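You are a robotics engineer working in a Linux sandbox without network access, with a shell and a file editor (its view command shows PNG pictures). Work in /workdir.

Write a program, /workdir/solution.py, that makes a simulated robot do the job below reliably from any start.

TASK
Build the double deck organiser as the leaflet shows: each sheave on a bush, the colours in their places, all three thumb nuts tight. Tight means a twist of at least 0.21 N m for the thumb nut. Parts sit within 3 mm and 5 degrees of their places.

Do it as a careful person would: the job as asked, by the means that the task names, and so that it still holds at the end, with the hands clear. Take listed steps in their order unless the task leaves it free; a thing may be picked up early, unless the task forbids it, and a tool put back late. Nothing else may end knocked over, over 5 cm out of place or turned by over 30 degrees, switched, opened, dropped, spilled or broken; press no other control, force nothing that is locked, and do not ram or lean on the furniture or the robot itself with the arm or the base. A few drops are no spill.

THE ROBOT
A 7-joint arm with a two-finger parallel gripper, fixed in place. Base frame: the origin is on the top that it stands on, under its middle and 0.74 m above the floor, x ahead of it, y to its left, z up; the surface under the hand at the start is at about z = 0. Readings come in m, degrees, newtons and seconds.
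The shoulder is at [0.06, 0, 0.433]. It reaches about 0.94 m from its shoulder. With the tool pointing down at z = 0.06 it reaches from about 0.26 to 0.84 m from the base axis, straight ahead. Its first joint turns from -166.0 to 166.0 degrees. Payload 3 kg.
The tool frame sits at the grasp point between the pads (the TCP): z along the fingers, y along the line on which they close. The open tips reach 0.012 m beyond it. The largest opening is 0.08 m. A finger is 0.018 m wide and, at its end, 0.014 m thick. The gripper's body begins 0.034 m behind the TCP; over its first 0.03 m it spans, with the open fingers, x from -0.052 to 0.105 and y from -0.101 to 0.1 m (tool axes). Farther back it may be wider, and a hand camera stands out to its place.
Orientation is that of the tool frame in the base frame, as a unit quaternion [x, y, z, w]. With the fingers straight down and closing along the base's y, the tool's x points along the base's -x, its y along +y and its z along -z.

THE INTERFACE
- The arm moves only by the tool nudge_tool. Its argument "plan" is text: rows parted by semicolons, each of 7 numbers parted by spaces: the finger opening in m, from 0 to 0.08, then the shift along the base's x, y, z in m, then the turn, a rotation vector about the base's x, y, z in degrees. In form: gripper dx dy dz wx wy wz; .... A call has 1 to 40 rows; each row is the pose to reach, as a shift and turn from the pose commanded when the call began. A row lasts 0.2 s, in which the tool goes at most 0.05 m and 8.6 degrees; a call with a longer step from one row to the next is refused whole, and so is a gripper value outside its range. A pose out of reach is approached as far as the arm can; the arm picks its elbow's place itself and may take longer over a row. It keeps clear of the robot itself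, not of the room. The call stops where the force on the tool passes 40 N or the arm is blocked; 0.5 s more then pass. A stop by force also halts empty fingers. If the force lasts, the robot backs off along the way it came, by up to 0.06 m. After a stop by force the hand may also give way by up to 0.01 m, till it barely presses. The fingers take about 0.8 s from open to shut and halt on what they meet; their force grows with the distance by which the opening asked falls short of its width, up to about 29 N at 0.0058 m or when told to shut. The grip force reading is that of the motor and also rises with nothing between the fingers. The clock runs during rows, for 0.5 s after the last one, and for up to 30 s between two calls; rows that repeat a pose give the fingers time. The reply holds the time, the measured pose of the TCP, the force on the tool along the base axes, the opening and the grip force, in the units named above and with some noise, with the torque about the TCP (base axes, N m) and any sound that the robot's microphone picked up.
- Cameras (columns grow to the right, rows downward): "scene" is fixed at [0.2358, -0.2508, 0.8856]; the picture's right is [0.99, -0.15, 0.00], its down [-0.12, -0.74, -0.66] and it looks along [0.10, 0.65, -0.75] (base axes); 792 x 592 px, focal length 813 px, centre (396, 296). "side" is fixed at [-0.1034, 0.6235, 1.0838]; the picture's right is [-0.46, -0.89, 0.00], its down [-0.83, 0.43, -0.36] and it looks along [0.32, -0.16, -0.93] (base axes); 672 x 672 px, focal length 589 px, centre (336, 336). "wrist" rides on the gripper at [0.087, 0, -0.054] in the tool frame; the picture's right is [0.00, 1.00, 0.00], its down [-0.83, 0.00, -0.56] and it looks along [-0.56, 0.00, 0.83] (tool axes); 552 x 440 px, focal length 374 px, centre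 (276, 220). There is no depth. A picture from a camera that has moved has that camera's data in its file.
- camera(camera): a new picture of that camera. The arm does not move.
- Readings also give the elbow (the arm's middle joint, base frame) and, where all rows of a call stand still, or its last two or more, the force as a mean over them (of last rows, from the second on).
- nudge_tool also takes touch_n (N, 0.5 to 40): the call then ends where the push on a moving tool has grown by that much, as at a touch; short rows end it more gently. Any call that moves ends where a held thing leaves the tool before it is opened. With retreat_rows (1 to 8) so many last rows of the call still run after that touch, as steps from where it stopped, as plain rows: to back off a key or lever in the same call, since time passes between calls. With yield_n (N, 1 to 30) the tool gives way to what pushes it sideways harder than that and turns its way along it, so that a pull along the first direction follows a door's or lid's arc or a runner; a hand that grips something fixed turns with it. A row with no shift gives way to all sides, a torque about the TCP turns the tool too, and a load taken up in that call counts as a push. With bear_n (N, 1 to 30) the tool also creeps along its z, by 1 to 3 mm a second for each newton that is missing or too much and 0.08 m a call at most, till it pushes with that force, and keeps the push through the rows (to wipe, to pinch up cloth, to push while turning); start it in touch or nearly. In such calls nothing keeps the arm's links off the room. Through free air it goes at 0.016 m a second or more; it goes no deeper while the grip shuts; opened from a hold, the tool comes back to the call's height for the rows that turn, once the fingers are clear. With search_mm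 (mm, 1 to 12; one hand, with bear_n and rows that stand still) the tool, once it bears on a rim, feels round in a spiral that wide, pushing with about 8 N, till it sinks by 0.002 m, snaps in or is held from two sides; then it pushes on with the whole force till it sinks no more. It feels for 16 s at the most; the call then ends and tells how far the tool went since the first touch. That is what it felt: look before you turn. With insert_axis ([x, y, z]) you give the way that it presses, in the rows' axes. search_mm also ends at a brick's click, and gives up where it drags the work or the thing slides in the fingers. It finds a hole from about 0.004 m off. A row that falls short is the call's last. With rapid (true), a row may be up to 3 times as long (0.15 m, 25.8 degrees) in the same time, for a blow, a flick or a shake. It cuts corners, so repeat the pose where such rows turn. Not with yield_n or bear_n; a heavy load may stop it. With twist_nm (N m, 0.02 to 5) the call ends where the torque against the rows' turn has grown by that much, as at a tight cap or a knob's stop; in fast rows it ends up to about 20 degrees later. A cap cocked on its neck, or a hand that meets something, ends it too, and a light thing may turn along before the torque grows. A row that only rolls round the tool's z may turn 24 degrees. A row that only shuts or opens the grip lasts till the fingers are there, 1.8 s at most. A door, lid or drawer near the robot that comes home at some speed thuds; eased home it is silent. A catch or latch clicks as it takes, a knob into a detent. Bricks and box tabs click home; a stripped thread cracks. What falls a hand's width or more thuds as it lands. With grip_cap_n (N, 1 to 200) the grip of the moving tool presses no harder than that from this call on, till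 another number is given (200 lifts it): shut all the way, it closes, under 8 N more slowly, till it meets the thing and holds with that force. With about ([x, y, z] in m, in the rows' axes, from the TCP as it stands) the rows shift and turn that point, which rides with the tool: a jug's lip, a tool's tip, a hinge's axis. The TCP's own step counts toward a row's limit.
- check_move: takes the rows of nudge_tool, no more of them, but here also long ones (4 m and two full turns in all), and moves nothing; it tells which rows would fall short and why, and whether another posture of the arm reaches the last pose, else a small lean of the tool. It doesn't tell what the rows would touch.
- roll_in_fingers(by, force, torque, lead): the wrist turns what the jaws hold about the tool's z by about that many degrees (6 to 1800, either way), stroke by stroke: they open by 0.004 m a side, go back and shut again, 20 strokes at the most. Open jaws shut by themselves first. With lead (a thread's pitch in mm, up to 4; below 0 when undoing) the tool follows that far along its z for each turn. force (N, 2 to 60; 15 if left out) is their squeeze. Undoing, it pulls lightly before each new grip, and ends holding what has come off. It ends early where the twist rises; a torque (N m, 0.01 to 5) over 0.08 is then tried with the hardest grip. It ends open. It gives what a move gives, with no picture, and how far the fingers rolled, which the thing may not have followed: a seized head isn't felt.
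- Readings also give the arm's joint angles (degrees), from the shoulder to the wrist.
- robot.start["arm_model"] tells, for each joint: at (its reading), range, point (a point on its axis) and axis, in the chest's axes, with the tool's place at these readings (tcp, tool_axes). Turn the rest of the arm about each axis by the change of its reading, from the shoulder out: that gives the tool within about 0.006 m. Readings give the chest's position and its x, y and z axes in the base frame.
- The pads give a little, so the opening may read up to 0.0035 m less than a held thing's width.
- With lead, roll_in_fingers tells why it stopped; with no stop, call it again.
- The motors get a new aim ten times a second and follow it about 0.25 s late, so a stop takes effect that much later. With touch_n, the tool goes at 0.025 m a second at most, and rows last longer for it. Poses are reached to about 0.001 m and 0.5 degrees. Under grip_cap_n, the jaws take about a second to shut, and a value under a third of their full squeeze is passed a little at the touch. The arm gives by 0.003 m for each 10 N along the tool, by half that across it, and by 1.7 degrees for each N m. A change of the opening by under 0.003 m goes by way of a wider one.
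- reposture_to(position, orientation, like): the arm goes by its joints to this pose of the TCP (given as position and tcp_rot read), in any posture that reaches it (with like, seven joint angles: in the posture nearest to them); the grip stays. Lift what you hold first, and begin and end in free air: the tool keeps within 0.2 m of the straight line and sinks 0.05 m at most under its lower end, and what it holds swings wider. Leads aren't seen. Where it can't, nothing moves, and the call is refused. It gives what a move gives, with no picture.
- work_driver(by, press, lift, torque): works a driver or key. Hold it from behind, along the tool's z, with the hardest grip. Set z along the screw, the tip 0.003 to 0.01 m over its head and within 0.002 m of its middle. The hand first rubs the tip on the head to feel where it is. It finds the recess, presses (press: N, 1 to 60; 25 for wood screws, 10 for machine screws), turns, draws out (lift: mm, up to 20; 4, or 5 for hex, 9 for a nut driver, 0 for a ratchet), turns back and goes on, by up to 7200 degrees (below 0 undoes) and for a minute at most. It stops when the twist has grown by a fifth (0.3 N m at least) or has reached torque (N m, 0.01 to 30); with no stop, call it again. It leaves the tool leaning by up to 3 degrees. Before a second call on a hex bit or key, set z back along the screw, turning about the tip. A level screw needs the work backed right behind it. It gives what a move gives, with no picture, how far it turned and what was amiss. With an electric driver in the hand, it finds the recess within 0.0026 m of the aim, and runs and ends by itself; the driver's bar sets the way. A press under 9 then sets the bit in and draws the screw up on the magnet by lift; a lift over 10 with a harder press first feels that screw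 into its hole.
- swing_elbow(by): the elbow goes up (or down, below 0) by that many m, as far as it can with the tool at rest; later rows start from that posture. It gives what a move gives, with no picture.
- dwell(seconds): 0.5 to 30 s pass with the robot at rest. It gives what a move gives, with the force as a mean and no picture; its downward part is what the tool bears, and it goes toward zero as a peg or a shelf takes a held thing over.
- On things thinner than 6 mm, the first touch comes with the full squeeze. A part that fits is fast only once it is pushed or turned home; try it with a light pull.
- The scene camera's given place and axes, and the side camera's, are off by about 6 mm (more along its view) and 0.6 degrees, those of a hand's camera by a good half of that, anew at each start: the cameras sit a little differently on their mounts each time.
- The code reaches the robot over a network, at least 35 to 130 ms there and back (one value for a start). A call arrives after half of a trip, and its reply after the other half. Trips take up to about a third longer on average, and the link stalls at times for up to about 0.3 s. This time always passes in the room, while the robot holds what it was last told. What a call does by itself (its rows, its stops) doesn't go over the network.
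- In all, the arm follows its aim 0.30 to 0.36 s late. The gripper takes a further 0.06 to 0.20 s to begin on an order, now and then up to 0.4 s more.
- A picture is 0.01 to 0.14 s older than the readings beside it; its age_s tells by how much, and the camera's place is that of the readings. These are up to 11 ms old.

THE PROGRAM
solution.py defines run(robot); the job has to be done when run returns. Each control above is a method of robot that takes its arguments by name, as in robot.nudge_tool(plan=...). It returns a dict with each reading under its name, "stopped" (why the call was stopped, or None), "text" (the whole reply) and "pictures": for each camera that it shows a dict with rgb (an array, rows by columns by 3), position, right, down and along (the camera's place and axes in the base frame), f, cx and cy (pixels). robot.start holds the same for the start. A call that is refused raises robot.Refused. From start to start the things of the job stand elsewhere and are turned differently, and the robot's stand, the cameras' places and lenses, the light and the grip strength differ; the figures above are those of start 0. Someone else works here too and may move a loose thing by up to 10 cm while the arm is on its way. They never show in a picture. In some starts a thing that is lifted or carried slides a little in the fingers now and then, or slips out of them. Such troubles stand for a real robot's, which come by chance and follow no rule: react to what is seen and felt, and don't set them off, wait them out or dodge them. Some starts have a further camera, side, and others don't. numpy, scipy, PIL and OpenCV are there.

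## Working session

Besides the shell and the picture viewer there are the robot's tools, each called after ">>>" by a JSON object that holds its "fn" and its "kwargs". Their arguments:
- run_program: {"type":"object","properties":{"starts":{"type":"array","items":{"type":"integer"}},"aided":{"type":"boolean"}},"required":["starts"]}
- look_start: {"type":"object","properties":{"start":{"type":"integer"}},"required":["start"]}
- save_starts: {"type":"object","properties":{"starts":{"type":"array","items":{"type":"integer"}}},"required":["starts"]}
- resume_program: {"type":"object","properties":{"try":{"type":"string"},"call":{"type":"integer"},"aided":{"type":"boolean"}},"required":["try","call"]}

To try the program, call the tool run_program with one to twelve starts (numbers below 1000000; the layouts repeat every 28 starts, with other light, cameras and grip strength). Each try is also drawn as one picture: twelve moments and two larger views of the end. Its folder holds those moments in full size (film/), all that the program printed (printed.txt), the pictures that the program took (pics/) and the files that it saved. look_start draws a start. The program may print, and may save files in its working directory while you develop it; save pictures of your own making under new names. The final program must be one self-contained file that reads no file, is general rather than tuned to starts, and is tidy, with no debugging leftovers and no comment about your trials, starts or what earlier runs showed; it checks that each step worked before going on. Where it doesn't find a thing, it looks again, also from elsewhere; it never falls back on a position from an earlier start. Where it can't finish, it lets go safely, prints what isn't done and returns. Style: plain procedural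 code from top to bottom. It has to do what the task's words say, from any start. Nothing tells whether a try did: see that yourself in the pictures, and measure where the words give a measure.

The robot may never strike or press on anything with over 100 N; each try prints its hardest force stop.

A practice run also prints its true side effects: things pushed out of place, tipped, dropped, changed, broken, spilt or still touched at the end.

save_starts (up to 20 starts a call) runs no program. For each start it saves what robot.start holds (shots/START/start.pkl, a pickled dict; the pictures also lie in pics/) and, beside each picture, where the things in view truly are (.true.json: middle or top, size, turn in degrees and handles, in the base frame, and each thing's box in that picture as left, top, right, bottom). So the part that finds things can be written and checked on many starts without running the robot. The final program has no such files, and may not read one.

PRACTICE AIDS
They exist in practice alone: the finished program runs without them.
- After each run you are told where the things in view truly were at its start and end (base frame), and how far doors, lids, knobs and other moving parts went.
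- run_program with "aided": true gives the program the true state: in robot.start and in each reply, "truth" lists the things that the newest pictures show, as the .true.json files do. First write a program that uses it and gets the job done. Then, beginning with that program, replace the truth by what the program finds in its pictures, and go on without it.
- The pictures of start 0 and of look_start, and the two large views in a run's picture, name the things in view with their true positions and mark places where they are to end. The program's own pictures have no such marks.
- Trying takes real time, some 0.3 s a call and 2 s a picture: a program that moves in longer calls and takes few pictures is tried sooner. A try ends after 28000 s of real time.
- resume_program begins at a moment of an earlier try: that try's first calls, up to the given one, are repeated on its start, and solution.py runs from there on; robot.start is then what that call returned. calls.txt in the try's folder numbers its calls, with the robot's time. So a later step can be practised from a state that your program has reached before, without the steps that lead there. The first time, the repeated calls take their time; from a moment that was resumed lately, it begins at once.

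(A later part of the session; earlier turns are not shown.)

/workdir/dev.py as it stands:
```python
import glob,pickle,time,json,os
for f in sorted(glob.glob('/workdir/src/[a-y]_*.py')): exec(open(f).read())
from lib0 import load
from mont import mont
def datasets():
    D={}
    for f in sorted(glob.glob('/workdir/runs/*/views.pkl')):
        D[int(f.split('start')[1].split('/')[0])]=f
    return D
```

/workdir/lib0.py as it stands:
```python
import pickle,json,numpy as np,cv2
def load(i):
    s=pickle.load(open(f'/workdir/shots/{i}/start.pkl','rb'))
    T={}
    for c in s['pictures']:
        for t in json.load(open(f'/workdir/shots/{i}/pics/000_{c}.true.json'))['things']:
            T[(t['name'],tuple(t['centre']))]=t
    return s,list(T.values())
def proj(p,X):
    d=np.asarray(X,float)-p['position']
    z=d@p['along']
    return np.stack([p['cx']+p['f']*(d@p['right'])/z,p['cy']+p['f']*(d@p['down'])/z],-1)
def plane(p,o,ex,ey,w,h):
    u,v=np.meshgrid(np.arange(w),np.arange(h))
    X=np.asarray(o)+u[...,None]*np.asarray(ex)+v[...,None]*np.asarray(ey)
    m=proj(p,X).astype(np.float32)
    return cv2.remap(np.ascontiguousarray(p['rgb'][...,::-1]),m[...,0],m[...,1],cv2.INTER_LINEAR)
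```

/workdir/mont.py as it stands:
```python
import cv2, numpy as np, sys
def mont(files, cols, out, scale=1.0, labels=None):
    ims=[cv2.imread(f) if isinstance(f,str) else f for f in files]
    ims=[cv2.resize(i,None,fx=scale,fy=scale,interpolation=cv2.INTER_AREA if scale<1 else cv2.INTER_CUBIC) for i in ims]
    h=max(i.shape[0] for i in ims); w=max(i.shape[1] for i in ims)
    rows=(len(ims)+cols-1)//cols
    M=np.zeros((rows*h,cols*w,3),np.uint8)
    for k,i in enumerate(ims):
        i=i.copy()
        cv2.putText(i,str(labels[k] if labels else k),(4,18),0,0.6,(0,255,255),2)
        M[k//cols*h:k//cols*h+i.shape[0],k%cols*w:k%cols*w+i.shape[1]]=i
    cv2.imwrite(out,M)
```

```bash
cd /workdir && cat src/f_room.py src/g_survey.py src/g_tumble.py src/z_dev.py
```

```text
# ---------------------------------------------------------------- what stands in the way

def tint(rgb):
    """Colour without brightness."""
    level = np.log(np.asarray(rgb, np.float32) + 8.0)
    return np.stack([level[..., 1] - level[..., 0], level[..., 1] - level[..., 2]], axis=-1)


def table_tint(views, base):
    """The tint of the table, taken from round the base."""
    grid = level_grid(base, (0.2, 0.08), 0.004, 0.0, base[2])
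    beside = (abs((grid - on_base(base, [0, 0, 0])) @ turn_z(base[2])) > np.add(WOOD, 0.015)).any(axis=2)
    pictures = [from_above(view, grid) for view in views]
    return np.median(np.concatenate([tint(rgb[seen & beside]) for rgb, seen in pictures]), axis=0)


def long_patches(mask, pixels):
    _, patches, boxes, _ = cv2.connectedComponentsWithStats(mask)
    return mask * (np.hypot(boxes[:, cv2.CC_STAT_WIDTH], boxes[:, cv2.CC_STAT_HEIGHT]) > pixels)[patches]


def bare_table(view, reference):
    """Pixels that show bare table: smooth and of its tint, in light or shade."""
    rgb = cv2.GaussianBlur(view["rgb"].astype(np.float32), (0, 0), 1.2)
    level = np.log(rgb + 25.0)
    rough = np.sqrt(sum((cv2.Sobel(level, -1, n, 1 - n, scale=1 / 8) ** 2).sum(axis=2) for n in (0, 1)))
    smooth = (rough < 0.035) & view["free"]
    off = tint(rgb) - reference
    alike = smooth & (np.linalg.norm(off, axis=2) < 0.08)
    if alike.mean() < 0.03:
        return alike
    off -= np.median(off[alike], axis=0)
    shade = np.log(rgb[..., 1] + 8.0) - np.log(np.median(rgb[..., 1][alike]) + 8.0)
    warm = 0.05 + 0.22 * (-shade).clip(0, 0.7)
    alike = smooth & (off[..., 0] > -warm) & (off[..., 0] < 0.08) & (abs(off[..., 1]) < 0.09) & (shade > -1.2)
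    alike = cv2.morphologyEx((alike & (shade < 0.7)).astype(np.uint8), cv2.MORPH_OPEN, np.ones((5, 5)))
    return long_patches(alike, 70) > 0


def with_tape(view, table):
    """The bare table and the strips of tape on it."""
    rgb = cv2.GaussianBlur(view["rgb"].astype(np.float32), (0, 0), 1.2)
    hue = cv2.cvtColor(rgb / 255.0, cv2.COLOR_RGB2HSV)[..., 0]
    tape = long_patches(((redness(rgb) > 0.1) & (hue > 16) & (hue < 40)).astype(np.uint8), 100)
    gaps = cv2.morphologyEx(table.astype(np.uint8), cv2.MORPH_CLOSE, np.ones((21, 21)))
    return table | (cv2.dilate(tape, np.ones((11, 11))) & gaps > 0)


def table_votes(views, points):
    """How many views see bare table through each point, and how many can tell at all."""
    table, seen = np.zeros((2, *points.shape[:2]), np.float32)
    for view in views:
        pixels = project(view, points)
        visible = sample(view["telling"], pixels) > 0.99
        table += visible * sample(view["table"], pixels)
        seen += visible
    return table, seen


def discount(views, points):
    """Pixels that show a known thing, the hull of these points, tell nothing of the table."""
    for view in views:
        ahead = points[(points - view["eye"]) @ view["axes"][:, 2] > 0.03]
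        if len(ahead) > 2:
            hull = cv2.convexHull(project(view, ahead).round().astype(np.int32))
            cv2.fillConvexPoly(view["telling"], hull, 0)
            cv2.polylines(view["telling"], [hull], True, 0, 9)


def block(low, high, spacing):
    """Points on the faces of a box."""
    axes = [np.linspace(a, b, 2 + int((b - a) / spacing)) for a, b in zip(low, high)]
    points = np.stack(np.meshgrid(*axes), axis=-1).reshape(-1, 3)
    return points[(np.isclose(points, low) | np.isclose(points, high)).any(axis=1)]


def drum(radius, low, high, spacing):
    """Points on the side of a cylinder about z."""
    ring = circle(radius, int(2 * np.pi * radius / spacing) + 1)[0]
    return np.array([[p.real, p.imag, z] for z in np.linspace(low, high, 2 + int((high - low) / spacing)) for p in ring])


def body(part):
    """Points on a part's surface."""
    top = HEIGHT[part["kind"]] / 2
    if part["kind"] == "plate":
        points = block((-PLATE[0], -PLATE[1], -top), (PLATE[0], PLATE[1], top), 0.007)
    elif part["kind"] == "nut":
        points = np.r_[drum(WIDTH["nut"] / 2, COLLAR[1] - top, top, 0.005), drum(COLLAR[0], -top, COLLAR[1] - top, 0.005)]
    else:
        points = drum(WIDTH[part["kind"]] / 2, -top, top, 0.005)
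    return part["at"] + points @ part["axes"].T


def rack_under(plate):
    """Points round the stretch of the rack on which a plate lies."""
    return block((-0.072, -0.036, 0), (0.072, 0.036, RACK_TOP), 0.03) @ plate["axes"].T + plate["at"] * [1, 1, 0]


def find_boards(views, matches):
    """The leaning leaflets: printed planes, with axes along the foot, up the slope and off the face."""
    misses, points = cross_rays(matches)
    points = points[(abs(misses) < 0.7) & (points[:, 2] > 0.02)]
    chance = np.random.default_rng(0)
    boards = []
    while len(points) > 25 and len(boards) < 3:
        trios = points[chance.integers(len(points), size=(3000, 3))]
        normals = np.cross(trios[:, 1] - trios[:, 0], trios[:, 2] - trios[:, 0])
        normals /= np.linalg.norm(normals, axis=1)[:, None] + 1e-12
        offsets = points[None] - trios[:, :1]
        on = (abs(np.einsum("ijk,ik->ij", offsets, normals)) < 0.003) & (np.linalg.norm(offsets, axis=2) < 0.25)
        on = on[(on.sum(axis=1) * (abs(abs(normals[:, 2]) - 0.5) < 0.25)).argmax()]
        if on.sum() < 25:
            break
        middle = np.median(points[on], axis=0)
        centroid = points[on].mean(axis=0)
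        normal = np.linalg.svd(points[on] - centroid, full_matrices=False)[2][2]
        normal *= np.sign(normal[2])
        along = np.cross(UP, normal) / np.hypot(*normal[:2])
        slope = np.cross(normal, along)
        foot = centroid + along * ((middle - centroid) @ along) - slope * centroid[2] / slope[2]
        steps = np.arange(-0.6, 0.6001, 0.002)
        strip = foot + steps[:, None] * along + np.arange(0.02, 0.11, 0.005)[:, None, None] * slope
        table, seen = table_votes(views, strip)
        beside = steps[table.sum(axis=0) > 0.3 * seen.sum(axis=0) - 0.1]
        ends = beside[beside < 0].max(initial=-0.6) + 0.003, beside[beside > 0].min(initial=0.6) - 0.003
        board = {"foot": foot, "axes": np.column_stack([along, slope, normal]), "ends": ends}
        if 0.25 < normal[2] < 0.75 and ends[1] - ends[0] > 0.1:
            boards.append(board)
        local = (points - foot) @ board["axes"]
        points = points[~on & ~((abs(local[:, 2]) < 0.03) & (local[:, 0] > ends[0]) & (local[:, 0] < ends[1]))]
    return boards


def find_walls(views, grid, bare):
    """Long straight edges of the table with wood beyond them, as (point, outward normal)."""
    wood = sum(seen * np.where(redness(rgb) > 0.15, 1.0, -1.0) for rgb, seen in (from_above(v, grid) for v in views)) > 0
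    wide = cv2.morphologyEx(wood.astype(np.uint8), cv2.MORPH_OPEN, np.ones((25, 25)))
    rim = (wide > cv2.erode(wide, np.ones((3, 3)))) & (cv2.dilate(bare.astype(np.uint8), np.ones((9, 9))) > 0)
    points, table = grid[rim][:, :2], grid[bare][::20, :2]
    chance = np.random.default_rng(0)
    walls = []
    for _ in range(4):
        if len(points) < 80:
            break
        pairs = points[chance.integers(len(points), size=(300, 2))]
        pairs = pairs[np.linalg.norm(pairs[:, 0] - pairs[:, 1], axis=1) > 0.01]
        normals = (pairs[:, 1] - pairs[:, 0])[:, ::-1] * [1, -1]
        normals /= np.linalg.norm(normals, axis=1)[:, None]
        on = abs(np.einsum("ijk,ik->ij", points[None] - pairs[:, :1], normals)) < 0.003
        on = on[on.sum(axis=1).argmax()]
        point = points[on].mean(axis=0)
        normal = np.linalg.svd(points[on] - point, full_matrices=False)[2][-1]
        normal *= np.sign(normal @ point)
        if on.sum() >= 80 and np.mean((table - point) @ normal > 0.01) < 0.01:
            walls.append((point, normal))
        points = points[~on]
    return walls


def board_heights(board, grid):
    """Height of a leaflet over each cell; -1 beside it."""
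    offsets = grid - board["foot"]
    along, normal = offsets @ board["axes"][:, 0], board["axes"][:, 2]
    height = -(offsets @ normal) / normal[2]
    inside = (along > board["ends"][0]) & (along < board["ends"][1]) & (height > 0)
    return np.where(inside, np.minimum(height, BOARD_TOP), -1.0)


def map_room(views, matches, base, reference):
    """The table as a grid, with the leaflets, the robot's stand and the walls."""
    for view in views:
        view["table"], view["telling"] = with_tape(view, bare_table(view, reference)), view["free"].astype(np.uint8)
    grid = level_grid(base, 0.66, CELL, 0.0)
    fixed = np.full(grid.shape[:2], -1.0, np.float32)
    for board in find_boards(views, matches):
        fixed = np.maximum(fixed, board_heights(board, grid), dtype=np.float32)
        face = block((board["ends"][0], 0, -0.001), (board["ends"][1], BOARD_TOP / board["axes"][2, 1], 0), 0.04)
        discount(views, face @ board["axes"].T + board["foot"])
    low, high = STAND
    fixed[((grid > low) & (grid < high))[..., :2].all(axis=2)] = high[2]
    discount(views, block(np.subtract(low, (0.03, 0.03, 0.06)), np.add(high, (0.03, 0.03, 0.0)), 0.05))
    table, seen = table_votes(views, grid)
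    beyond = np.full(fixed.shape, -1.0)
    for point, normal in find_walls(views, grid, table > 0.3 * seen):
        beyond = np.maximum(beyond, (grid[..., :2] - point) @ normal)
    return {"grid": grid, "fixed": fixed, "beyond": beyond, "open": (fixed < 0) & (beyond < 0),
            "bare": table > 0.3 * seen}


def map_other_things(room, views, base, parts):
    """Add whatever else stands on the table, as high as no view sees the table through it."""
    discount(views, on_base(base, block((-WOOD[0], -WOOD[1], 0), WOOD, 0.05)))
    discount(views, on_base(base, block((STUDS[2], -0.004, 0), (STUDS[0], 0.004, STUD_TOP), 0.05)))
    for part in parts:
        discount(views, body(part))
        if part["kind"] == "plate":
            discount(views, rack_under(part))
    table, seen = table_votes(views, room["grid"])
    covered = (table <= 0.3 * seen) & (seen > 1) & (cv2.erode(room["open"].astype(np.uint8), np.ones((11, 11))) > 0)
    levels, tops = np.arange(0.004, 0.125, 0.004), []
    for feet in np.array_split(room["grid"][covered], 1 + np.count_nonzero(covered) // 20000):
        table, seen = table_votes(views, feet[:, None] + levels[:, None] * UP)
        tops.append(0.004 * np.cumprod((table <= 0.2 * seen) & (seen > 1), axis=1).sum(axis=1))
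    things = np.full(covered.shape, -1.0, np.float32)
    things[covered] = np.concatenate(tops)
    things[long_patches((things > 0.032).astype(np.uint8), 22) == 0] = -1.0
    room["fixed"] = np.maximum(room["fixed"], cv2.dilate(things, disc(2)))
    room["fixed"][room["beyond"] > WALL_GAP] = 9.0
    room["rack"] = heights_of(room, [rack_under(part) for part in parts if part["at"][2] > RACK_TOP])


def disc(radius):
    return (np.hypot(*np.mgrid[-radius:radius + 1, -radius:radius + 1]) <= radius + 0.3).astype(np.uint8)


def cells(room, points):
    """Rows and columns of the room's grid under these points."""
    index = np.rint((points[..., :2] - room["grid"][0, 0, :2]) / CELL).astype(np.int32).clip(0, len(room["grid"]) - 1)
    return index[..., 1], index[..., 0]


def heights_of(room, solids):
    """How high these solids, each the hull of its points, stand over each cell; -1 beside them."""
    heights = np.full(room["fixed"].shape, -1.0, np.float32)
    for points in sorted(solids, key=lambda p: p[:, 2].max()):
        cv2.fillConvexPoly(heights, cv2.convexHull(np.column_stack(cells(room, points)[::-1])), points[:, 2].max())
    return heights


def carve_rack(room, views, part):
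    """The rack is a frame: leave out of it where the table shows and where a part reaches down."""
    rack = room["rack"] > 0
    if rack.any():
        table, _ = table_votes(views, room["grid"][rack][None] + np.array([0.003, 0.008])[:, None, None] * UP)
        rack[rack] = table.sum(axis=0) < 1.5
        low = body(part)[body(part)[:, 2] < RACK_TOP - 0.003]
        rack &= heights_of(room, [low] if len(low) else []) < 0
        room["rack"][cv2.morphologyEx(rack.astype(np.uint8), cv2.MORPH_OPEN, disc(2)) == 0] = -1.0


# ---------------------------------------------------------------- looking round

def viewpoint(target, height, yaw, tilt):
    """The pose at which the camera, at this height, has the target in mid-picture."""
    axes = tool_axes([0, 0, 0, yaw, 0, tilt])
    along = axes @ CAMERA_AXES[:, 2]
    eye = np.r_[target[:2], 0.0] + along * height / along[2]
    place = eye - axes @ CAMERA_IN_TOOL
    return np.r_[place, yaw_within_range(yaw, place), 0.0, tilt]


def locate_base(job):
    """Rough place and line of the base, seen from close to the robot: (x, y, yaw)."""
    here = job["pose"]
    hints = [(0.0, *here[:2], 0.0)]
    for name, picture in job["robot"].start["pictures"].items():
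        if name != "wrist":
            view = {"rgb": picture["rgb"], "f": picture["f"], "centre": np.array([picture["cx"], picture["cy"]]),
                    "eye": np.array(picture["position"]), "free": np.ones(picture["rgb"].shape[:2], bool),
                    "axes": np.column_stack([picture["right"], picture["down"], picture["along"]])}
            hints.append(spot_base(view, (0, 0), 0.8, range(0, 180, 9), 0.005))
    first = bearing(max(hints)[1:3])
    move(job, np.r_[here[:2], max(here[2], HIGH), here[3:]])
    move(job, np.r_[turn_z(bearing(here)) @ [NEAR, 0, HIGH], here[3:]])
    for swing in (0, 35, -35, 70, -70, 105, -105, 140, -140):
        angle = wrap(first + swing)
        pose = np.r_[turn_z(angle) @ [NEAR, 0, HIGH], angle, 0.0, 5.0]
        if objection(job, [pose]) or not move(job, pose):
            continue
        view = take_view(job)
        score, x, y, yaw = spot_base(view, turn_z(angle) @ [0.55, 0, 0], 0.42, range(0, 180, 6), 0.004)
        if score > 0.5:
            return np.array(spot_base(view, (x, y), 0.16, yaw + np.arange(-5, 6), 0.001)[1:])
    return None


def survey(job, base, looks):
    """Take pictures round the base. A look is (along, across, height, yaw, tilt), with
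    along, across and yaw counted away from the robot."""
    along = turn_z(base[2])[:, 0]
    across = np.cross(UP, along)
    along, across = (axis * np.copysign(1.0, axis[:2] @ base[:2]) for axis in (along, across))
    hand = np.cross(across, along)[2]
    views = []
    for a, b, height, yaw, tilt in looks:
        pose = viewpoint(np.r_[base[:2], 0.0] + a * along + b * across, height, bearing(across) + hand * yaw, tilt)
        if not objection(job, [pose]) and move(job, pose):
            views.append(take_view(job))
    return views


# ---------------------------------------------------------------- parts in any pose

def edge_model(kind, upper, whole):
    """Points and tangents of the edges that a part shows to an eye over its x, z quarter.
    The eye is on its upper or under side; unless whole, only the edges of that face count."""
    top = HEIGHT[kind] / 2 - CHAMFERS[kind]
    flanks = np.zeros((0, 3))
    if kind == "plate":
        lines = [(*plate_outline(), top)]
    else:
        radius, bore, _ = RINGS[kind]
        near, far, face = top, -top, radius
        if kind == "nut":
            near, far, face = (top, COLLAR[1] - top, radius) if upper else (top - COLLAR[1], -top, COLLAR[0])
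        lines = [(*circle(bore + 0.0002, 24 if whole else 72), top), (*circle(face - 0.0004, 18 if whole else 72), top)]
        if whole:
            rim, normals = circle(radius - 0.0004, 24)
            lines += [(rim, normals, near), (rim[normals.real > 0.1], normals[normals.real > 0.1], far)]
            sides = radius * np.exp(1j * np.radians((-90, 90, -30, 0, 30) if kind == "nut" else (-90, 90)))
            flanks = np.array([[side.real, side.imag, z] for side in sides for z in np.linspace(near, far, 6)[1:-1]])
    points = [np.column_stack([places.real, places.imag, np.full(len(places), z)]) for places, _, z in lines]
    tangents = [np.column_stack([-normals.imag, normals.real, np.zeros(len(normals))]) for _, normals, _ in lines]
    return np.float32([np.concatenate([*points, flanks]), np.concatenate([*tangents, np.tile(UP, (len(flanks), 1))])])


def frames(z, toward):
    """Axes with these z's, and their x's as near to a direction as that allows."""
    y = np.cross(z, toward)
    y, z = (axis / (np.linalg.norm(axis, axis=-1, keepdims=True) + 1e-12) for axis in (y, z))
    return np.stack([np.cross(y, z), y, z], axis=-1)


def edge_match(view, kind, places, axes, whole):
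    """For each pose of a part: how much of its edges lies on those of the picture, and how much is in it."""
    eye = view["eye"] - places
    upper = (eye * axes[..., 2]).sum(axis=1) > 0
    facing = frames(np.where(upper[:, None], axes[..., 2], -axes[..., 2]), axes[..., 0] if kind == "plate" else eye)
    to_camera = np.float32(facing.transpose(0, 2, 1) @ view["axes"])
    models = np.array([edge_model(kind, side, whole) for side in (False, True)])[upper.astype(int)]
    points, tangents = models[:, 0] @ to_camera - np.float32(eye @ view["axes"])[:, None], models[:, 1] @ to_camera
    flat = points[..., :2] / points[..., 2:].clip(1e-4)
    u, v = np.moveaxis(tangents[..., :2] - flat * tangents[..., 2:], -1, 0)
    length = np.hypot(u, v) + 1e-6
    pixels = np.float32(view["centre"]) + np.float32(view["f"]) * flat
    seen, field = sample(view["free"], pixels), sample(view["edges"], pixels)
    along = (field[..., 0] * (v * v - u * u) - field[..., 1] * 2 * u * v) / length
    return (seen * along).sum(axis=1), (seen * length).sum(axis=1)


def pose_scores(views, kind, places, axes, whole=True):
    """For each pose of a part, how well these views bear it out: 1 at best."""
    scores = []
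    for batch in np.array_split(np.arange(len(places)), 1 + len(places) // 4000):
        matched, seen = np.sum([edge_match(view, kind, places[batch], axes[batch], whole) for view in views], axis=0)
        scores.append(matched / seen.clip(50 * min(len(views), 2)))
    return np.concatenate(scores)


def pin_down(views, part, reach):
    """The part where these views show it, at its height and within reach of where it was expected."""
    turns = np.arange(-4, 5) * 0.6 if part["kind"] == "plate" else np.zeros(1)
    for half, step, turns in ((reach, reach / 10, turns), (reach / 8, reach / 32, turns / 6)):
        spots = level_grid(part["at"], half, step, part["at"][2]).reshape(-1, 3)
        places = np.tile(spots, (len(turns), 1))
        axes = np.repeat([turn_z(turn) @ part["axes"] for turn in turns], len(spots), axis=0)
        scores = pose_scores(views, part["kind"], places, axes, abs(part["axes"][2, 2]) < 0.9)
        part = dict(part, at=places[scores.argmax()], axes=axes[scores.argmax()], score=scores.max())
    return part


def without_long_edges(view, kind, target):
    """The view without the straight edges that are longer than a ring is wide."""
    if kind == "plate":
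        return view
    reach = WIDTH[kind] * view["f"] / np.linalg.norm(view["eye"] - target)
    soft = cv2.GaussianBlur(view["edges"], (0, 0), 1.2)
    strength = np.linalg.norm(soft, axis=2)
    angle = np.arctan2(soft[..., 1], soft[..., 0]) / 2
    pixels = np.dstack(np.mgrid[:len(soft), :len(soft[0])][::-1])
    along = np.dstack([-np.sin(angle), np.cos(angle)])
    goes_on = [[(sample(soft, pixels + way * share * along) * soft).sum(axis=2) / (strength * (strength + 0.1) + 1e-6)
                for share in (0.5, 1.0)] for way in (reach, -reach)]
    return dict(view, edges=view["edges"] * (1 - np.min(goes_on, axis=1).max(axis=0).clip(0, 1))[..., None])


def roundness(views, kind, spots):
    """How much edges of all directions gather round each spot, in the views that show it."""
    total, count = 0.0, 0.0
    for view in views:
        blur = 0.4 * WIDTH[kind] * view["f"] / np.linalg.norm(view["eye"] - spots.mean(axis=0))
        edges = view["edges"] * view["free"][..., None]
        mixed = (cv2.GaussianBlur(np.linalg.norm(edges, axis=2), (0, 0), blur)
                 - np.linalg.norm(cv2.GaussianBlur(edges, (0, 0), blur), axis=2))
        pixels = project(view, np.resize(spots, (len(spots) // 1000 + 1, 1000, 3)))
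        seen = sample(view["free"], pixels) > 0.99
        total, count = total + seen * np.log(sample(mixed, pixels).clip(0.001)), count + seen
    return np.where(count > 1, total / count.clip(1), -9.0).ravel()[:len(spots)]


def rested(kind, places, axes):
    """The nearest poses in which a part rests on the bare table, on a face or on its rim."""
    on_rim = (abs(axes[:, 2, 2]) < 0.7) & (kind != "plate")
    heights = np.where(on_rim, WIDTH[kind], HEIGHT[kind]) / 2
    z = axes[..., 2] * np.where(on_rim[:, None], 1 - UP, UP)
    return np.column_stack([places[:, :2], heights]), frames(z, axes[..., 0])


def best_poses(views, kind, places, axes, keep, resting):
    """Improve the best of these poses by ever smaller random steps: (places, axes, scores)."""
    chance = np.random.default_rng(0)
    soft = [dict(view, edges=cv2.GaussianBlur(view["edges"], (0, 0), 1.5)) for view in views]
    if resting:
        places, axes = rested(kind, places, axes)
    order = np.argsort(-pose_scores(soft, kind, places, axes))
    _, unlike = np.unique(np.column_stack([places / 0.01, 1.5 * axes[..., 2]])[order].round(), axis=0, return_index=True)
    places, axes = (values[order[np.sort(unlike)[:keep]]] for values in (places, axes))
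    scale = (3, 1, 1, 1 / PLATE[1], 1 / PLATE[0], 1 / PLATE[0]) if kind == "plate" else (1, 1, 1, *[2 / WIDTH[kind]] * 3)
    for spread in 0.003 * 0.78 ** np.arange(14):
        steps = chance.normal(size=(len(places), 100, 6)) * (chance.random((len(places), 100, 6)) < 0.5) * scale * spread
        steps[:, 0] = 0.0
        places = (places[:, None] + steps[..., :3] @ axes.transpose(0, 2, 1)).reshape(-1, 3)
        axes = np.repeat(axes, 100, axis=0) @ Rotation.from_rotvec(steps[..., 3:].reshape(-1, 3)).as_matrix()
        if resting:
            places, axes = rested(kind, places, axes)
        scores = pose_scores(soft if spread > 0.0012 else views, kind, places, axes)
        best = scores.reshape(-1, 100).argmax(axis=1) + np.arange(0, len(scores), 100)
        places, axes, scores = places[best], axes[best], scores[best]
    return places, axes, scores


def levelled(kind, axes):
    """The axes with a slight lean taken out, and z upward where both faces are alike."""
    z = axes[:, 2] * (1.0 if kind == "nut" else np.copysign(1.0, axes[2, 2]))
    slight = abs(z[2]) > np.cos(np.radians(1.5 if kind == "plate" else 7.0))
    return frames(z * UP if slight else z, axes[:, 0])


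def find_poses(views, name, spots, count, yaw, yaw_spread):
    """Parts of this name near these spots, in any pose, the likeliest first. A plate lies roughly along yaw."""
    kind = name.split()[-1]
    chance = np.random.default_rng(1)
    found = []
    for resting in (True, False):
        places = spots[chance.integers(len(spots), size=count)] + chance.uniform(-0.002, 0.002, (count, 3))
        if kind == "plate":
            angles = chance.normal(size=(count, 3)) * (yaw_spread, 10, 30) + (yaw, 0, 0)
            angles[:, 1:] *= chance.random((count, 2)) ** 2
        else:
            angles = chance.uniform(0, 360, (count, 3)) * (1, 1, 0)
        axes = Rotation.from_euler("ZYX", angles, degrees=True).as_matrix()
        for place, turn, score in zip(*best_poses(views, kind, places, axes, 10 + count // 4000, resting)):
            found.append(new_part(name, place, levelled(kind, turn), score * (1.15 if resting else 1.0)))
    return sorted(found, key=lambda part: -part["score"])


def tone_of(views, part):
    """A part's colour, as a multiple of the table's."""
    radius, bore, _ = RINGS[part["kind"]]
    points = part["at"] + drum((radius + bore) / 2, 0.0, 0.0, 0.002) @ part["axes"].T
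    tones = []
    for view in views:
        pixels = project(view, points[None])
        seen = sample(view["free"], pixels) > 0.99
        if seen.any() and view["table"].any():
            tones.append((sample(view["rgb"], pixels)[seen] + 1.0) / np.median(view["rgb"][view["table"]], axis=0))
    return np.median(np.concatenate(tones), axis=0) if tones else None


def has_its_colour(views, part):
    tone = None if part["kind"] == "plate" else tone_of(views, part)
    if tone is None:
        return True
    red, green, blue = tone
    return {"bush": green > 1.5 * blue and red > green,
            "nut": 0.85 * blue < green < 1.4 * blue and 0.85 * green < red < 2.0 * green,
            "white sheave": sheave_colour(tone / 0.7) == "white",
            "black sheave": sheave_colour(tone) == "black"}.get(part["name"], sheave_colour(tone) in part["name"])


# ---- dev only
import pickle as _pickle, time as _time
np.set_printoptions(suppress=True, linewidth=200)
_N = [0]
_LOG = []
_KEY = {"bush": "axle bush", "nut": "thumb nut"}
def _brief(job, p):
    if not p: return "-"
    s = f"({p['at'][0]:.4f},{p['at'][1]:.4f},{p['at'][2]:.4f} t{np.degrees(np.arccos(np.clip(p['axes'][2, 2], -1, 1))):.0f} s{p['score']:.2f}"
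    T = [t for t in job["robot"].truth or [] if t["name"] == _KEY.get(p["name"], p["name"])]
    if T:
        t = min(T, key=lambda t: np.linalg.norm(t["centre"] - p["at"]))
        s += f" err{np.round(1e3 * (p['at'] - t['centre'])).astype(int)} T{t.get('tilt')}"
    return s + ")"
def trace(job, tag, **k):
    _N[0] += 1
    big = {a: b for a, b in k.items() if a in ("view", "views", "room", "found", "part", "parts", "built", "seen", "mount")}
    if big:
        def slim(v): return {a: b for a, b in v.items() if a not in ("table", "telling", "edges")}
        if "view" in big: big["view"] = slim(big["view"])
        if "views" in big: big["views"] = [[slim(v) for v in g] for g in big["views"]]
        if "room" in big: big["room"] = {a: (b.astype(np.float32) if b.dtype == float else b) for a, b in big["room"].items() if a != "grid"}
        _pickle.dump(dict(k, **big, truth=job["robot"].truth), open(f"d{_N[0]:03d}_{tag}.pkl", "wb"))
    extra = ([f"seen={_brief(job, k['seen'])}"] if "seen" in k else []) + ([" ".join(_brief(job, p) for p in k["found"][:4])] if "found" in k else [])
    if tag == "inspect": extra.insert(0, f"n={len(k['views'][0])} exp={_brief(job, k['part'])}")
    if k.get("choice"): k["choice"] = {a: np.round(b, 3) for a, b in k["choice"].items()}
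    print(f"#{_N[0]} {tag}", *(f"{a}={b}" for a, b in k.items() if a not in big), *extra, file=_LOG[0], flush=True)

class _Proxy:
    def __init__(s, r):
        s.r = r; s.start = r.start; s.Refused = r.Refused; s.n = 0; s.truth = r.start.get("truth"); s.t0 = _time.time()
    def __getattr__(s, name):
        f = getattr(s.r, name)
        def call(**k):
            s.n += 1
            r = f(**k)
            if isinstance(r, dict) and r.get("truth"): s.truth = r["truth"]
            if name == "check_move":
                t = r if isinstance(r, str) else r.get("text")
                if "fall short" in t: print(f"  {s.n} check {t[17:220]}", file=_LOG[0], flush=True)
            elif name != "camera":
                o = {a: b for a, b in k.items() if a != "plan"}
                rows = k.get("plan", "").count(";") + 1
                print(f"  {s.n} {name[:5]} {rows} {o or ''} t{r['clock']:.0f}/{_time.time() - s.t0:.0f} {r['position']} F{r['force']} o{r['opening']} j3 {r['joint angles'][2]:.0f} j7 {r['joint angles'][6]:.0f} el {r['elbow'][2]:.2f}",
                      (r["stopped"] or "").replace("the force on the tool changed by as much as was asked; the commanded pose now lies on the row's line, as far along as the tool got","TOUCH"), *[f"{a}={r[a]}" for a in r if "sound" in a or "heard" in a], "OUT" * ("out of reach" in r["text"]), file=_LOG[0], flush=True)
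            return r
        return call

_run = run
def run(robot):
    _LOG.append(open("log.txt", "w"))
    _run(_Proxy(robot))
```

```bash
cd /workdir && cat u6.py conv.py t4.py; ls runs
```

```text
from u2 import *
import dev
def wrist(poses):
    axes = tool_axes(poses); flange = poses[:, :3] - 0.21 * axes[..., 2] - SHOULDER
    inward = -flange + axes[..., 2] * (flange * axes[..., 2]).sum(axis=1, keepdims=True)
    return np.linalg.norm(flange + 0.088 * inward / np.linalg.norm(inward, axis=1, keepdims=True), axis=1)
def rep(job,s):
    C=grip_choices(job,s,True); D=drag_choices(job,s)
    for n,L in (('grip',C),('drag',D)):
        print('  ',n,len(L),[(round(x['cost'],1),np.round(x['pose'][3:]).astype(int).tolist(),round(wrist(x['pose'][None])[0],3),np.round(1e3*x.get('way',0)).tolist()) for x in L[:2]])
    return D
for run,at in (('runs/016_start26',[.694,-.536]),('runs/017_start4',[.513,.686])):
    job=old_job(run); s=min(job['parts'],key=lambda p:np.linalg.norm(p['at'][:2]-at))
    for _ in range(3):
        print(run,s['name'],s['at']); D=rep(job,s)
        if not D: break
        s['at']=s['at']+D[0]['way']
for k in (16,12,14,34):
    d,job,far,near,t,c=case(k)
    s=refit(job,near,new_part(d['name'],c+[.003,-.002,0],turn_z(t['yaw']),0)); job['parts'].append(s); carve_rack(job['room'],near,s); print(k,s['name'],tilt(s)); rep(job,s)
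from dev import *
np.set_printoptions(suppress=True, precision=3, linewidth=200)
def trace(*a, **k): pass
import dev; dev.trace = trace
KEY = {"bush": "axle bush", "nut": "thumb nut"}
def cpart(p):
    if "axes" in p: return p
    k = p["kind"]
    if p["lying"]: return dict(new_part(p["name"], p["at"] + WIDTH[k] / 2 * UP, frames(turn_z(p["yaw"])[:, 0], UP), p.get("score", 0)))
    return dict(new_part(p["name"], p["at"] + HEIGHT[k] / 2 * UP, turn_z(p["yaw"]), p.get("score", 0)), sure=True)
def cview(v, t):
    v = dict(v, edges=picture_edges(v["rgb"])); return dict(v, table=bare_table(v, t), telling=v["free"])
_J = {}
def old_job(run):
    if run not in _J:
        _J.clear()
        S = pickle.load(open(run + '/d001_survey.pkl', 'rb')); base = S['base']
        room = S['room']; room['grid'] = level_grid(base, .66, CELL, 0)
        parts = [cpart(p) for p in S.get('found', S.get('parts'))]
        room["fixed"][room["beyond"] > WALL_GAP] = 9.0
        room["rack"] = heights_of(room, [rack_under(p) for p in parts if p["at"][2] > RACK_TOP])
        room["studs"] = heights_of(room, [on_base(base, drum(0.004, 0.0, STUD_TOP, 0.004) + [s, 0, 0]) for s in STUDS])
        _J[run] = {"room": room, "base": base, "parts": parts, "tint": table_tint(S['views'][0] + S['views'][1], base), "held": None,
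                   "built": [on_base(base, block((-x, -y, 0), (x, y, z), 0.05)) for x, y, z in (WOOD, BED)],
                   "pose": np.r_[base[:2], 0.2, bearing(base), 0, 0], "reading": {"opening": 0.08}}
    j = dict(_J[run]); j["room"] = dict(j["room"], rack=j["room"]["rack"].copy()); return j
def true_of(truth, name, at):
    T = [t for t in truth if t["name"] == KEY.get(name, name)]
    return min(T, key=lambda t: np.linalg.norm(t["centre"] - at)) if T else None
exec(open('dev.py').read())
d=pickle.load(open('runs/016_start26/d001_survey.pkl','rb')); R=d['room']; P=d['found']; B=d['base']
R['grid']=level_grid(B,.66,CELL,0.)
job={'base':B,'room':R,'parts':P,'racks':[],'built':[],'pose':np.array([0,0,0,0,0.])}
part=min(P,key=lambda p:np.linalg.norm(p['at'][:2]-[.694,-.536]))
print(B,part['at'])
for c in grip_choices(job,part,TILTS,grip_offsets(part,True))[:5]: print(c,arm_strain(c['pose'][None]))
r,c=cells(R,part['at']); print('wall',R['beyond'][r,c]); row=R['fixed'][r]; print('leaflet end',part['at'][0]-R['grid'][r,np.flatnonzero(row>0.1).max(),0], row.max())
def axes6(p): return Rotation.from_euler("ZYX",np.c_[p[:,3],p[:,4]+180,p[:,5]],degrees=True).as_matrix()
def wrist(pos,axes):
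    flange = pos - 0.21 * axes[..., 2] - SHOULDER
    inward = -flange + axes[..., 2] * (flange * axes[..., 2]).sum(axis=1, keepdims=True)
    return np.linalg.norm(flange + 0.088 * inward / np.linalg.norm(inward, axis=1, keepdims=True), axis=1)
H=height_map(job,part); L=with_margins(H); res=[]
for aside in (0,.027,-.027,.0475,-.0475,.052,-.052):
  pts=hand_points(min(.08,.026+2*abs(aside))).astype(np.float32)
  for along in (0,.006,-.006):
    for roll in (0,8,-8,16,-16,24,-24):
      for tilt in (0,4,-4,8,-8,12,-12,16,-16,20,-20,25,-25,30,40,50):
        yaws=np.arange(-180,180,5.)
        p=np.c_[np.zeros((len(yaws),3)),yaws,np.full(len(yaws),tilt),np.full(len(yaws),roll)]
        A=axes6(p); p[:,:3]=part['at']+(0.009 if abs(aside)<.04 else .022)*UP-A@[along,aside,.006]
        W=wrist(p[:,:3],A); g=W<.73
        if not g.any(): continue
        p,A,W=p[g],A[g],W[g]
        w=pts@A.transpose(0,2,1).astype(np.float32)+p[:,None,:3].astype(np.float32)
        lift=(0.003-w[...,2].min(axis=1)).clip(0); w[...,2]+=lift[:,None]
        u=np.ravel_multi_index(cells(R,w),H.shape)
        k=sum((w[...,2]>l.take(u)).all(axis=1) for l in L)*(lift<.005)
        for i in np.nonzero(k)[0]: res.append((round(float(W[i]),3),int(k[i]),aside,along,roll,tilt,round(p[i,3])))
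res.sort()
print(len(res),res[:12]); print('  no roll',[r for r in res if r[4]==0][:6]); print('  grip',[r for r in res if abs(r[2])<.04][:6])
003_start3
004_start0
005_start0
006_start0
006_start1
006_start13
006_start19
006_start3
006_start7
007_start1
008_start0
008_start3
009_start19
010_start1
011_start1
012_start0
012_start13
012_start21
013_start15
013_start2
013_start23
013_start26
013_start9
014_start1
015_start3
016_start0
016_start23
016_start26
016_start3
017_start0
017_start1
017_start2
017_start3
017_start4
017_start5
017_start6
017_start7
018_start6
019_start10
019_start11
019_start12
019_start17
019_start18
019_start22
019_start24
019_start8
```

```bash
cd /workdir && cat dev.py u2.py | head -60; ls shots/26 shots/26/pics shots/4/pics; time python3 u6.py 2>&1 | head -8
```

```text
import glob,pickle,time,json,os
for f in sorted(glob.glob('/workdir/src/[a-y]_*.py')): exec(open(f).read())
from lib0 import load
from mont import mont
def datasets():
    D={}
    for f in sorted(glob.glob('/workdir/runs/*/views.pkl')):
        D[int(f.split('start')[1].split('/')[0])]=f
    return D
from conv import *
import sys
cases = pickle.load(open('v/cases.pkl', 'rb'))
def case(k):
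    f=cases[k]; d=pickle.load(open(f,'rb')); job=old_job(f.rsplit('/',1)[0]); st=pickle.load(open(f.replace('drop.pkl','state.pkl'),'rb'))
    t=d['true']; c=np.array(t['centre'])
    job['built']=st['built'][:2]+st['built'][5:]
    job['parts']=[cpart(p) for p in d['found'] if any(np.linalg.norm(cpart(p)['at']-x['centre'])<.004 for x in d['truth']) or not any(x['name']==KEY.get(p['name'],p['name']) for x in d['truth'])]
    inv={v:k for k,v in KEY.items()}
    for x in d['truth']:
        n=inv.get(x['name'],x['name']); at=np.array(x['centre'])
        if n.split()[-1] in WIDTH and np.linalg.norm(at-c)>.001 and not any(np.linalg.norm(p['at']-at)<.004 for p in job['parts']):
            job['parts'].append(new_part(n,at,turn_z(x.get('yaw',0)),1))
    far,near=([cview(v,job['tint']) for v in g] for g in d['views'])
    return d,job,far,near,t,c
def tilt(p): return np.degrees(np.arccos(p['axes'][2,2].clip(-1,1)))
if __name__=='__main__':
  for k in range(int(sys.argv[1]), len(cases), int(sys.argv[2])):
    d,job,far,near,t,c=case(k); t0=time.time()
    F=find_fallen(job,far,d['name'],np.r_[d['place'][:2],0.008]); t1=time.time()
    hit=[i for i,p in enumerate(F) if np.linalg.norm(p['at']-c)<.012]
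    start=F[hit[0]] if hit else new_part(d['name'],c+[.003,-.002,0],turn_z(t['yaw']),0)
    s=refit(job,near,start)
    fp=[refit(job,near,dict(start,at=c*[1,1,0]+o)) for o in ([.05,0,.012],[-.05,0,.012],[0,.05,.012],[0,-.05,.012])] if 'plate' not in d['name'] else []
    tn=lambda V,p: np.round(tone_of(V,p),2) if p and p['kind']!='plate' else ''
    print(k,d['name'][:6],'T',t['tilt'],'rank',hit[:1],np.round([p['score'] for p in F[:4]],2),'| near',s and ('%.2f'%s['score'],np.round(1e3*(s['at']-c)).astype(int).tolist(),round(tilt(s))),'fp',[round(p['score'],2) for p in fp if p],tn(near,s),'t %.0f'%(t1-t0),flush=True)
    pickle.dump((F,s),open(f'v/fit{k}.pkl','wb'))
shots/26:
pics
start.pkl

shots/26/pics:
000_scene.json
000_scene.png
000_scene.true.json
000_side.json
000_side.png
000_side.true.json
000_wrist.json
000_wrist.png
000_wrist.true.json

shots/4/pics:
000_scene.json
000_scene.png
000_scene.true.json
000_side.json
000_side.png
000_side.true.json
000_wrist.json
000_wrist.png
000_wrist.true.json
runs/016_start26 bush [ 0.693 -0.535  0.007]
   grip 0 []
   drag 0 []
runs/017_start4 nut [0.513 0.686 0.007]
   grip 11 [(np.float64(11.2), [80, 0, 0], np.float64(0.754), 0.0), (np.float64(12.4), [85, 0, 0], np.float64(0.753), 0.0)]
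   drag 37 [(np.float64(4.4), [80, -28, -6], np.float64(0.73), [-48.0, 0.0, 0.0]), (np.float64(6.8), [80, -28, -6], np.float64(0.73), [-36.0, 0.0, 0.0])]
runs/017_start4 nut [0.465 0.686 0.007]
   grip 223 [(np.float64(6.8), [85, 0, 0], np.float64(0.739), 0.0), (np.float64(6.8), [90, 0, 0], np.float64(0.739), 0.0)]
real	1m27.626s
user	1m29.015s
sys	0m1.540s
```

>>> {"fn": "look_start", "kwargs": {"start": 26}}

```text
clock: 0.0
position: [0.2089, -0.4108, 0.3755]
tcp_rot: [0.0, 1.0, 0.0, 0.0]
force: [-0.4, 0.4, -0.3]
ft_torque: [-0.02, 0.0, -0.02]
opening: 0.0799
gripper_force: 0.0
joint angles: [-69.8, -14.9, -0.3, 143.8, -0.1, 51.1, -70.0]
elbow: [0.0578, 0.0028, 0.7602]
chest position: [0.0002, 0.0001, 0.4331]
chest axes: [[1.0, 0.0, 0.0], [0.0, 1.0, 0.0], [0.0, 0.0, 1.0]]
pictures: runs/020_start26/pics/000_scene.png, runs/020_start26/pics/000_wrist.png, runs/020_start26/pics/000_side.png
```

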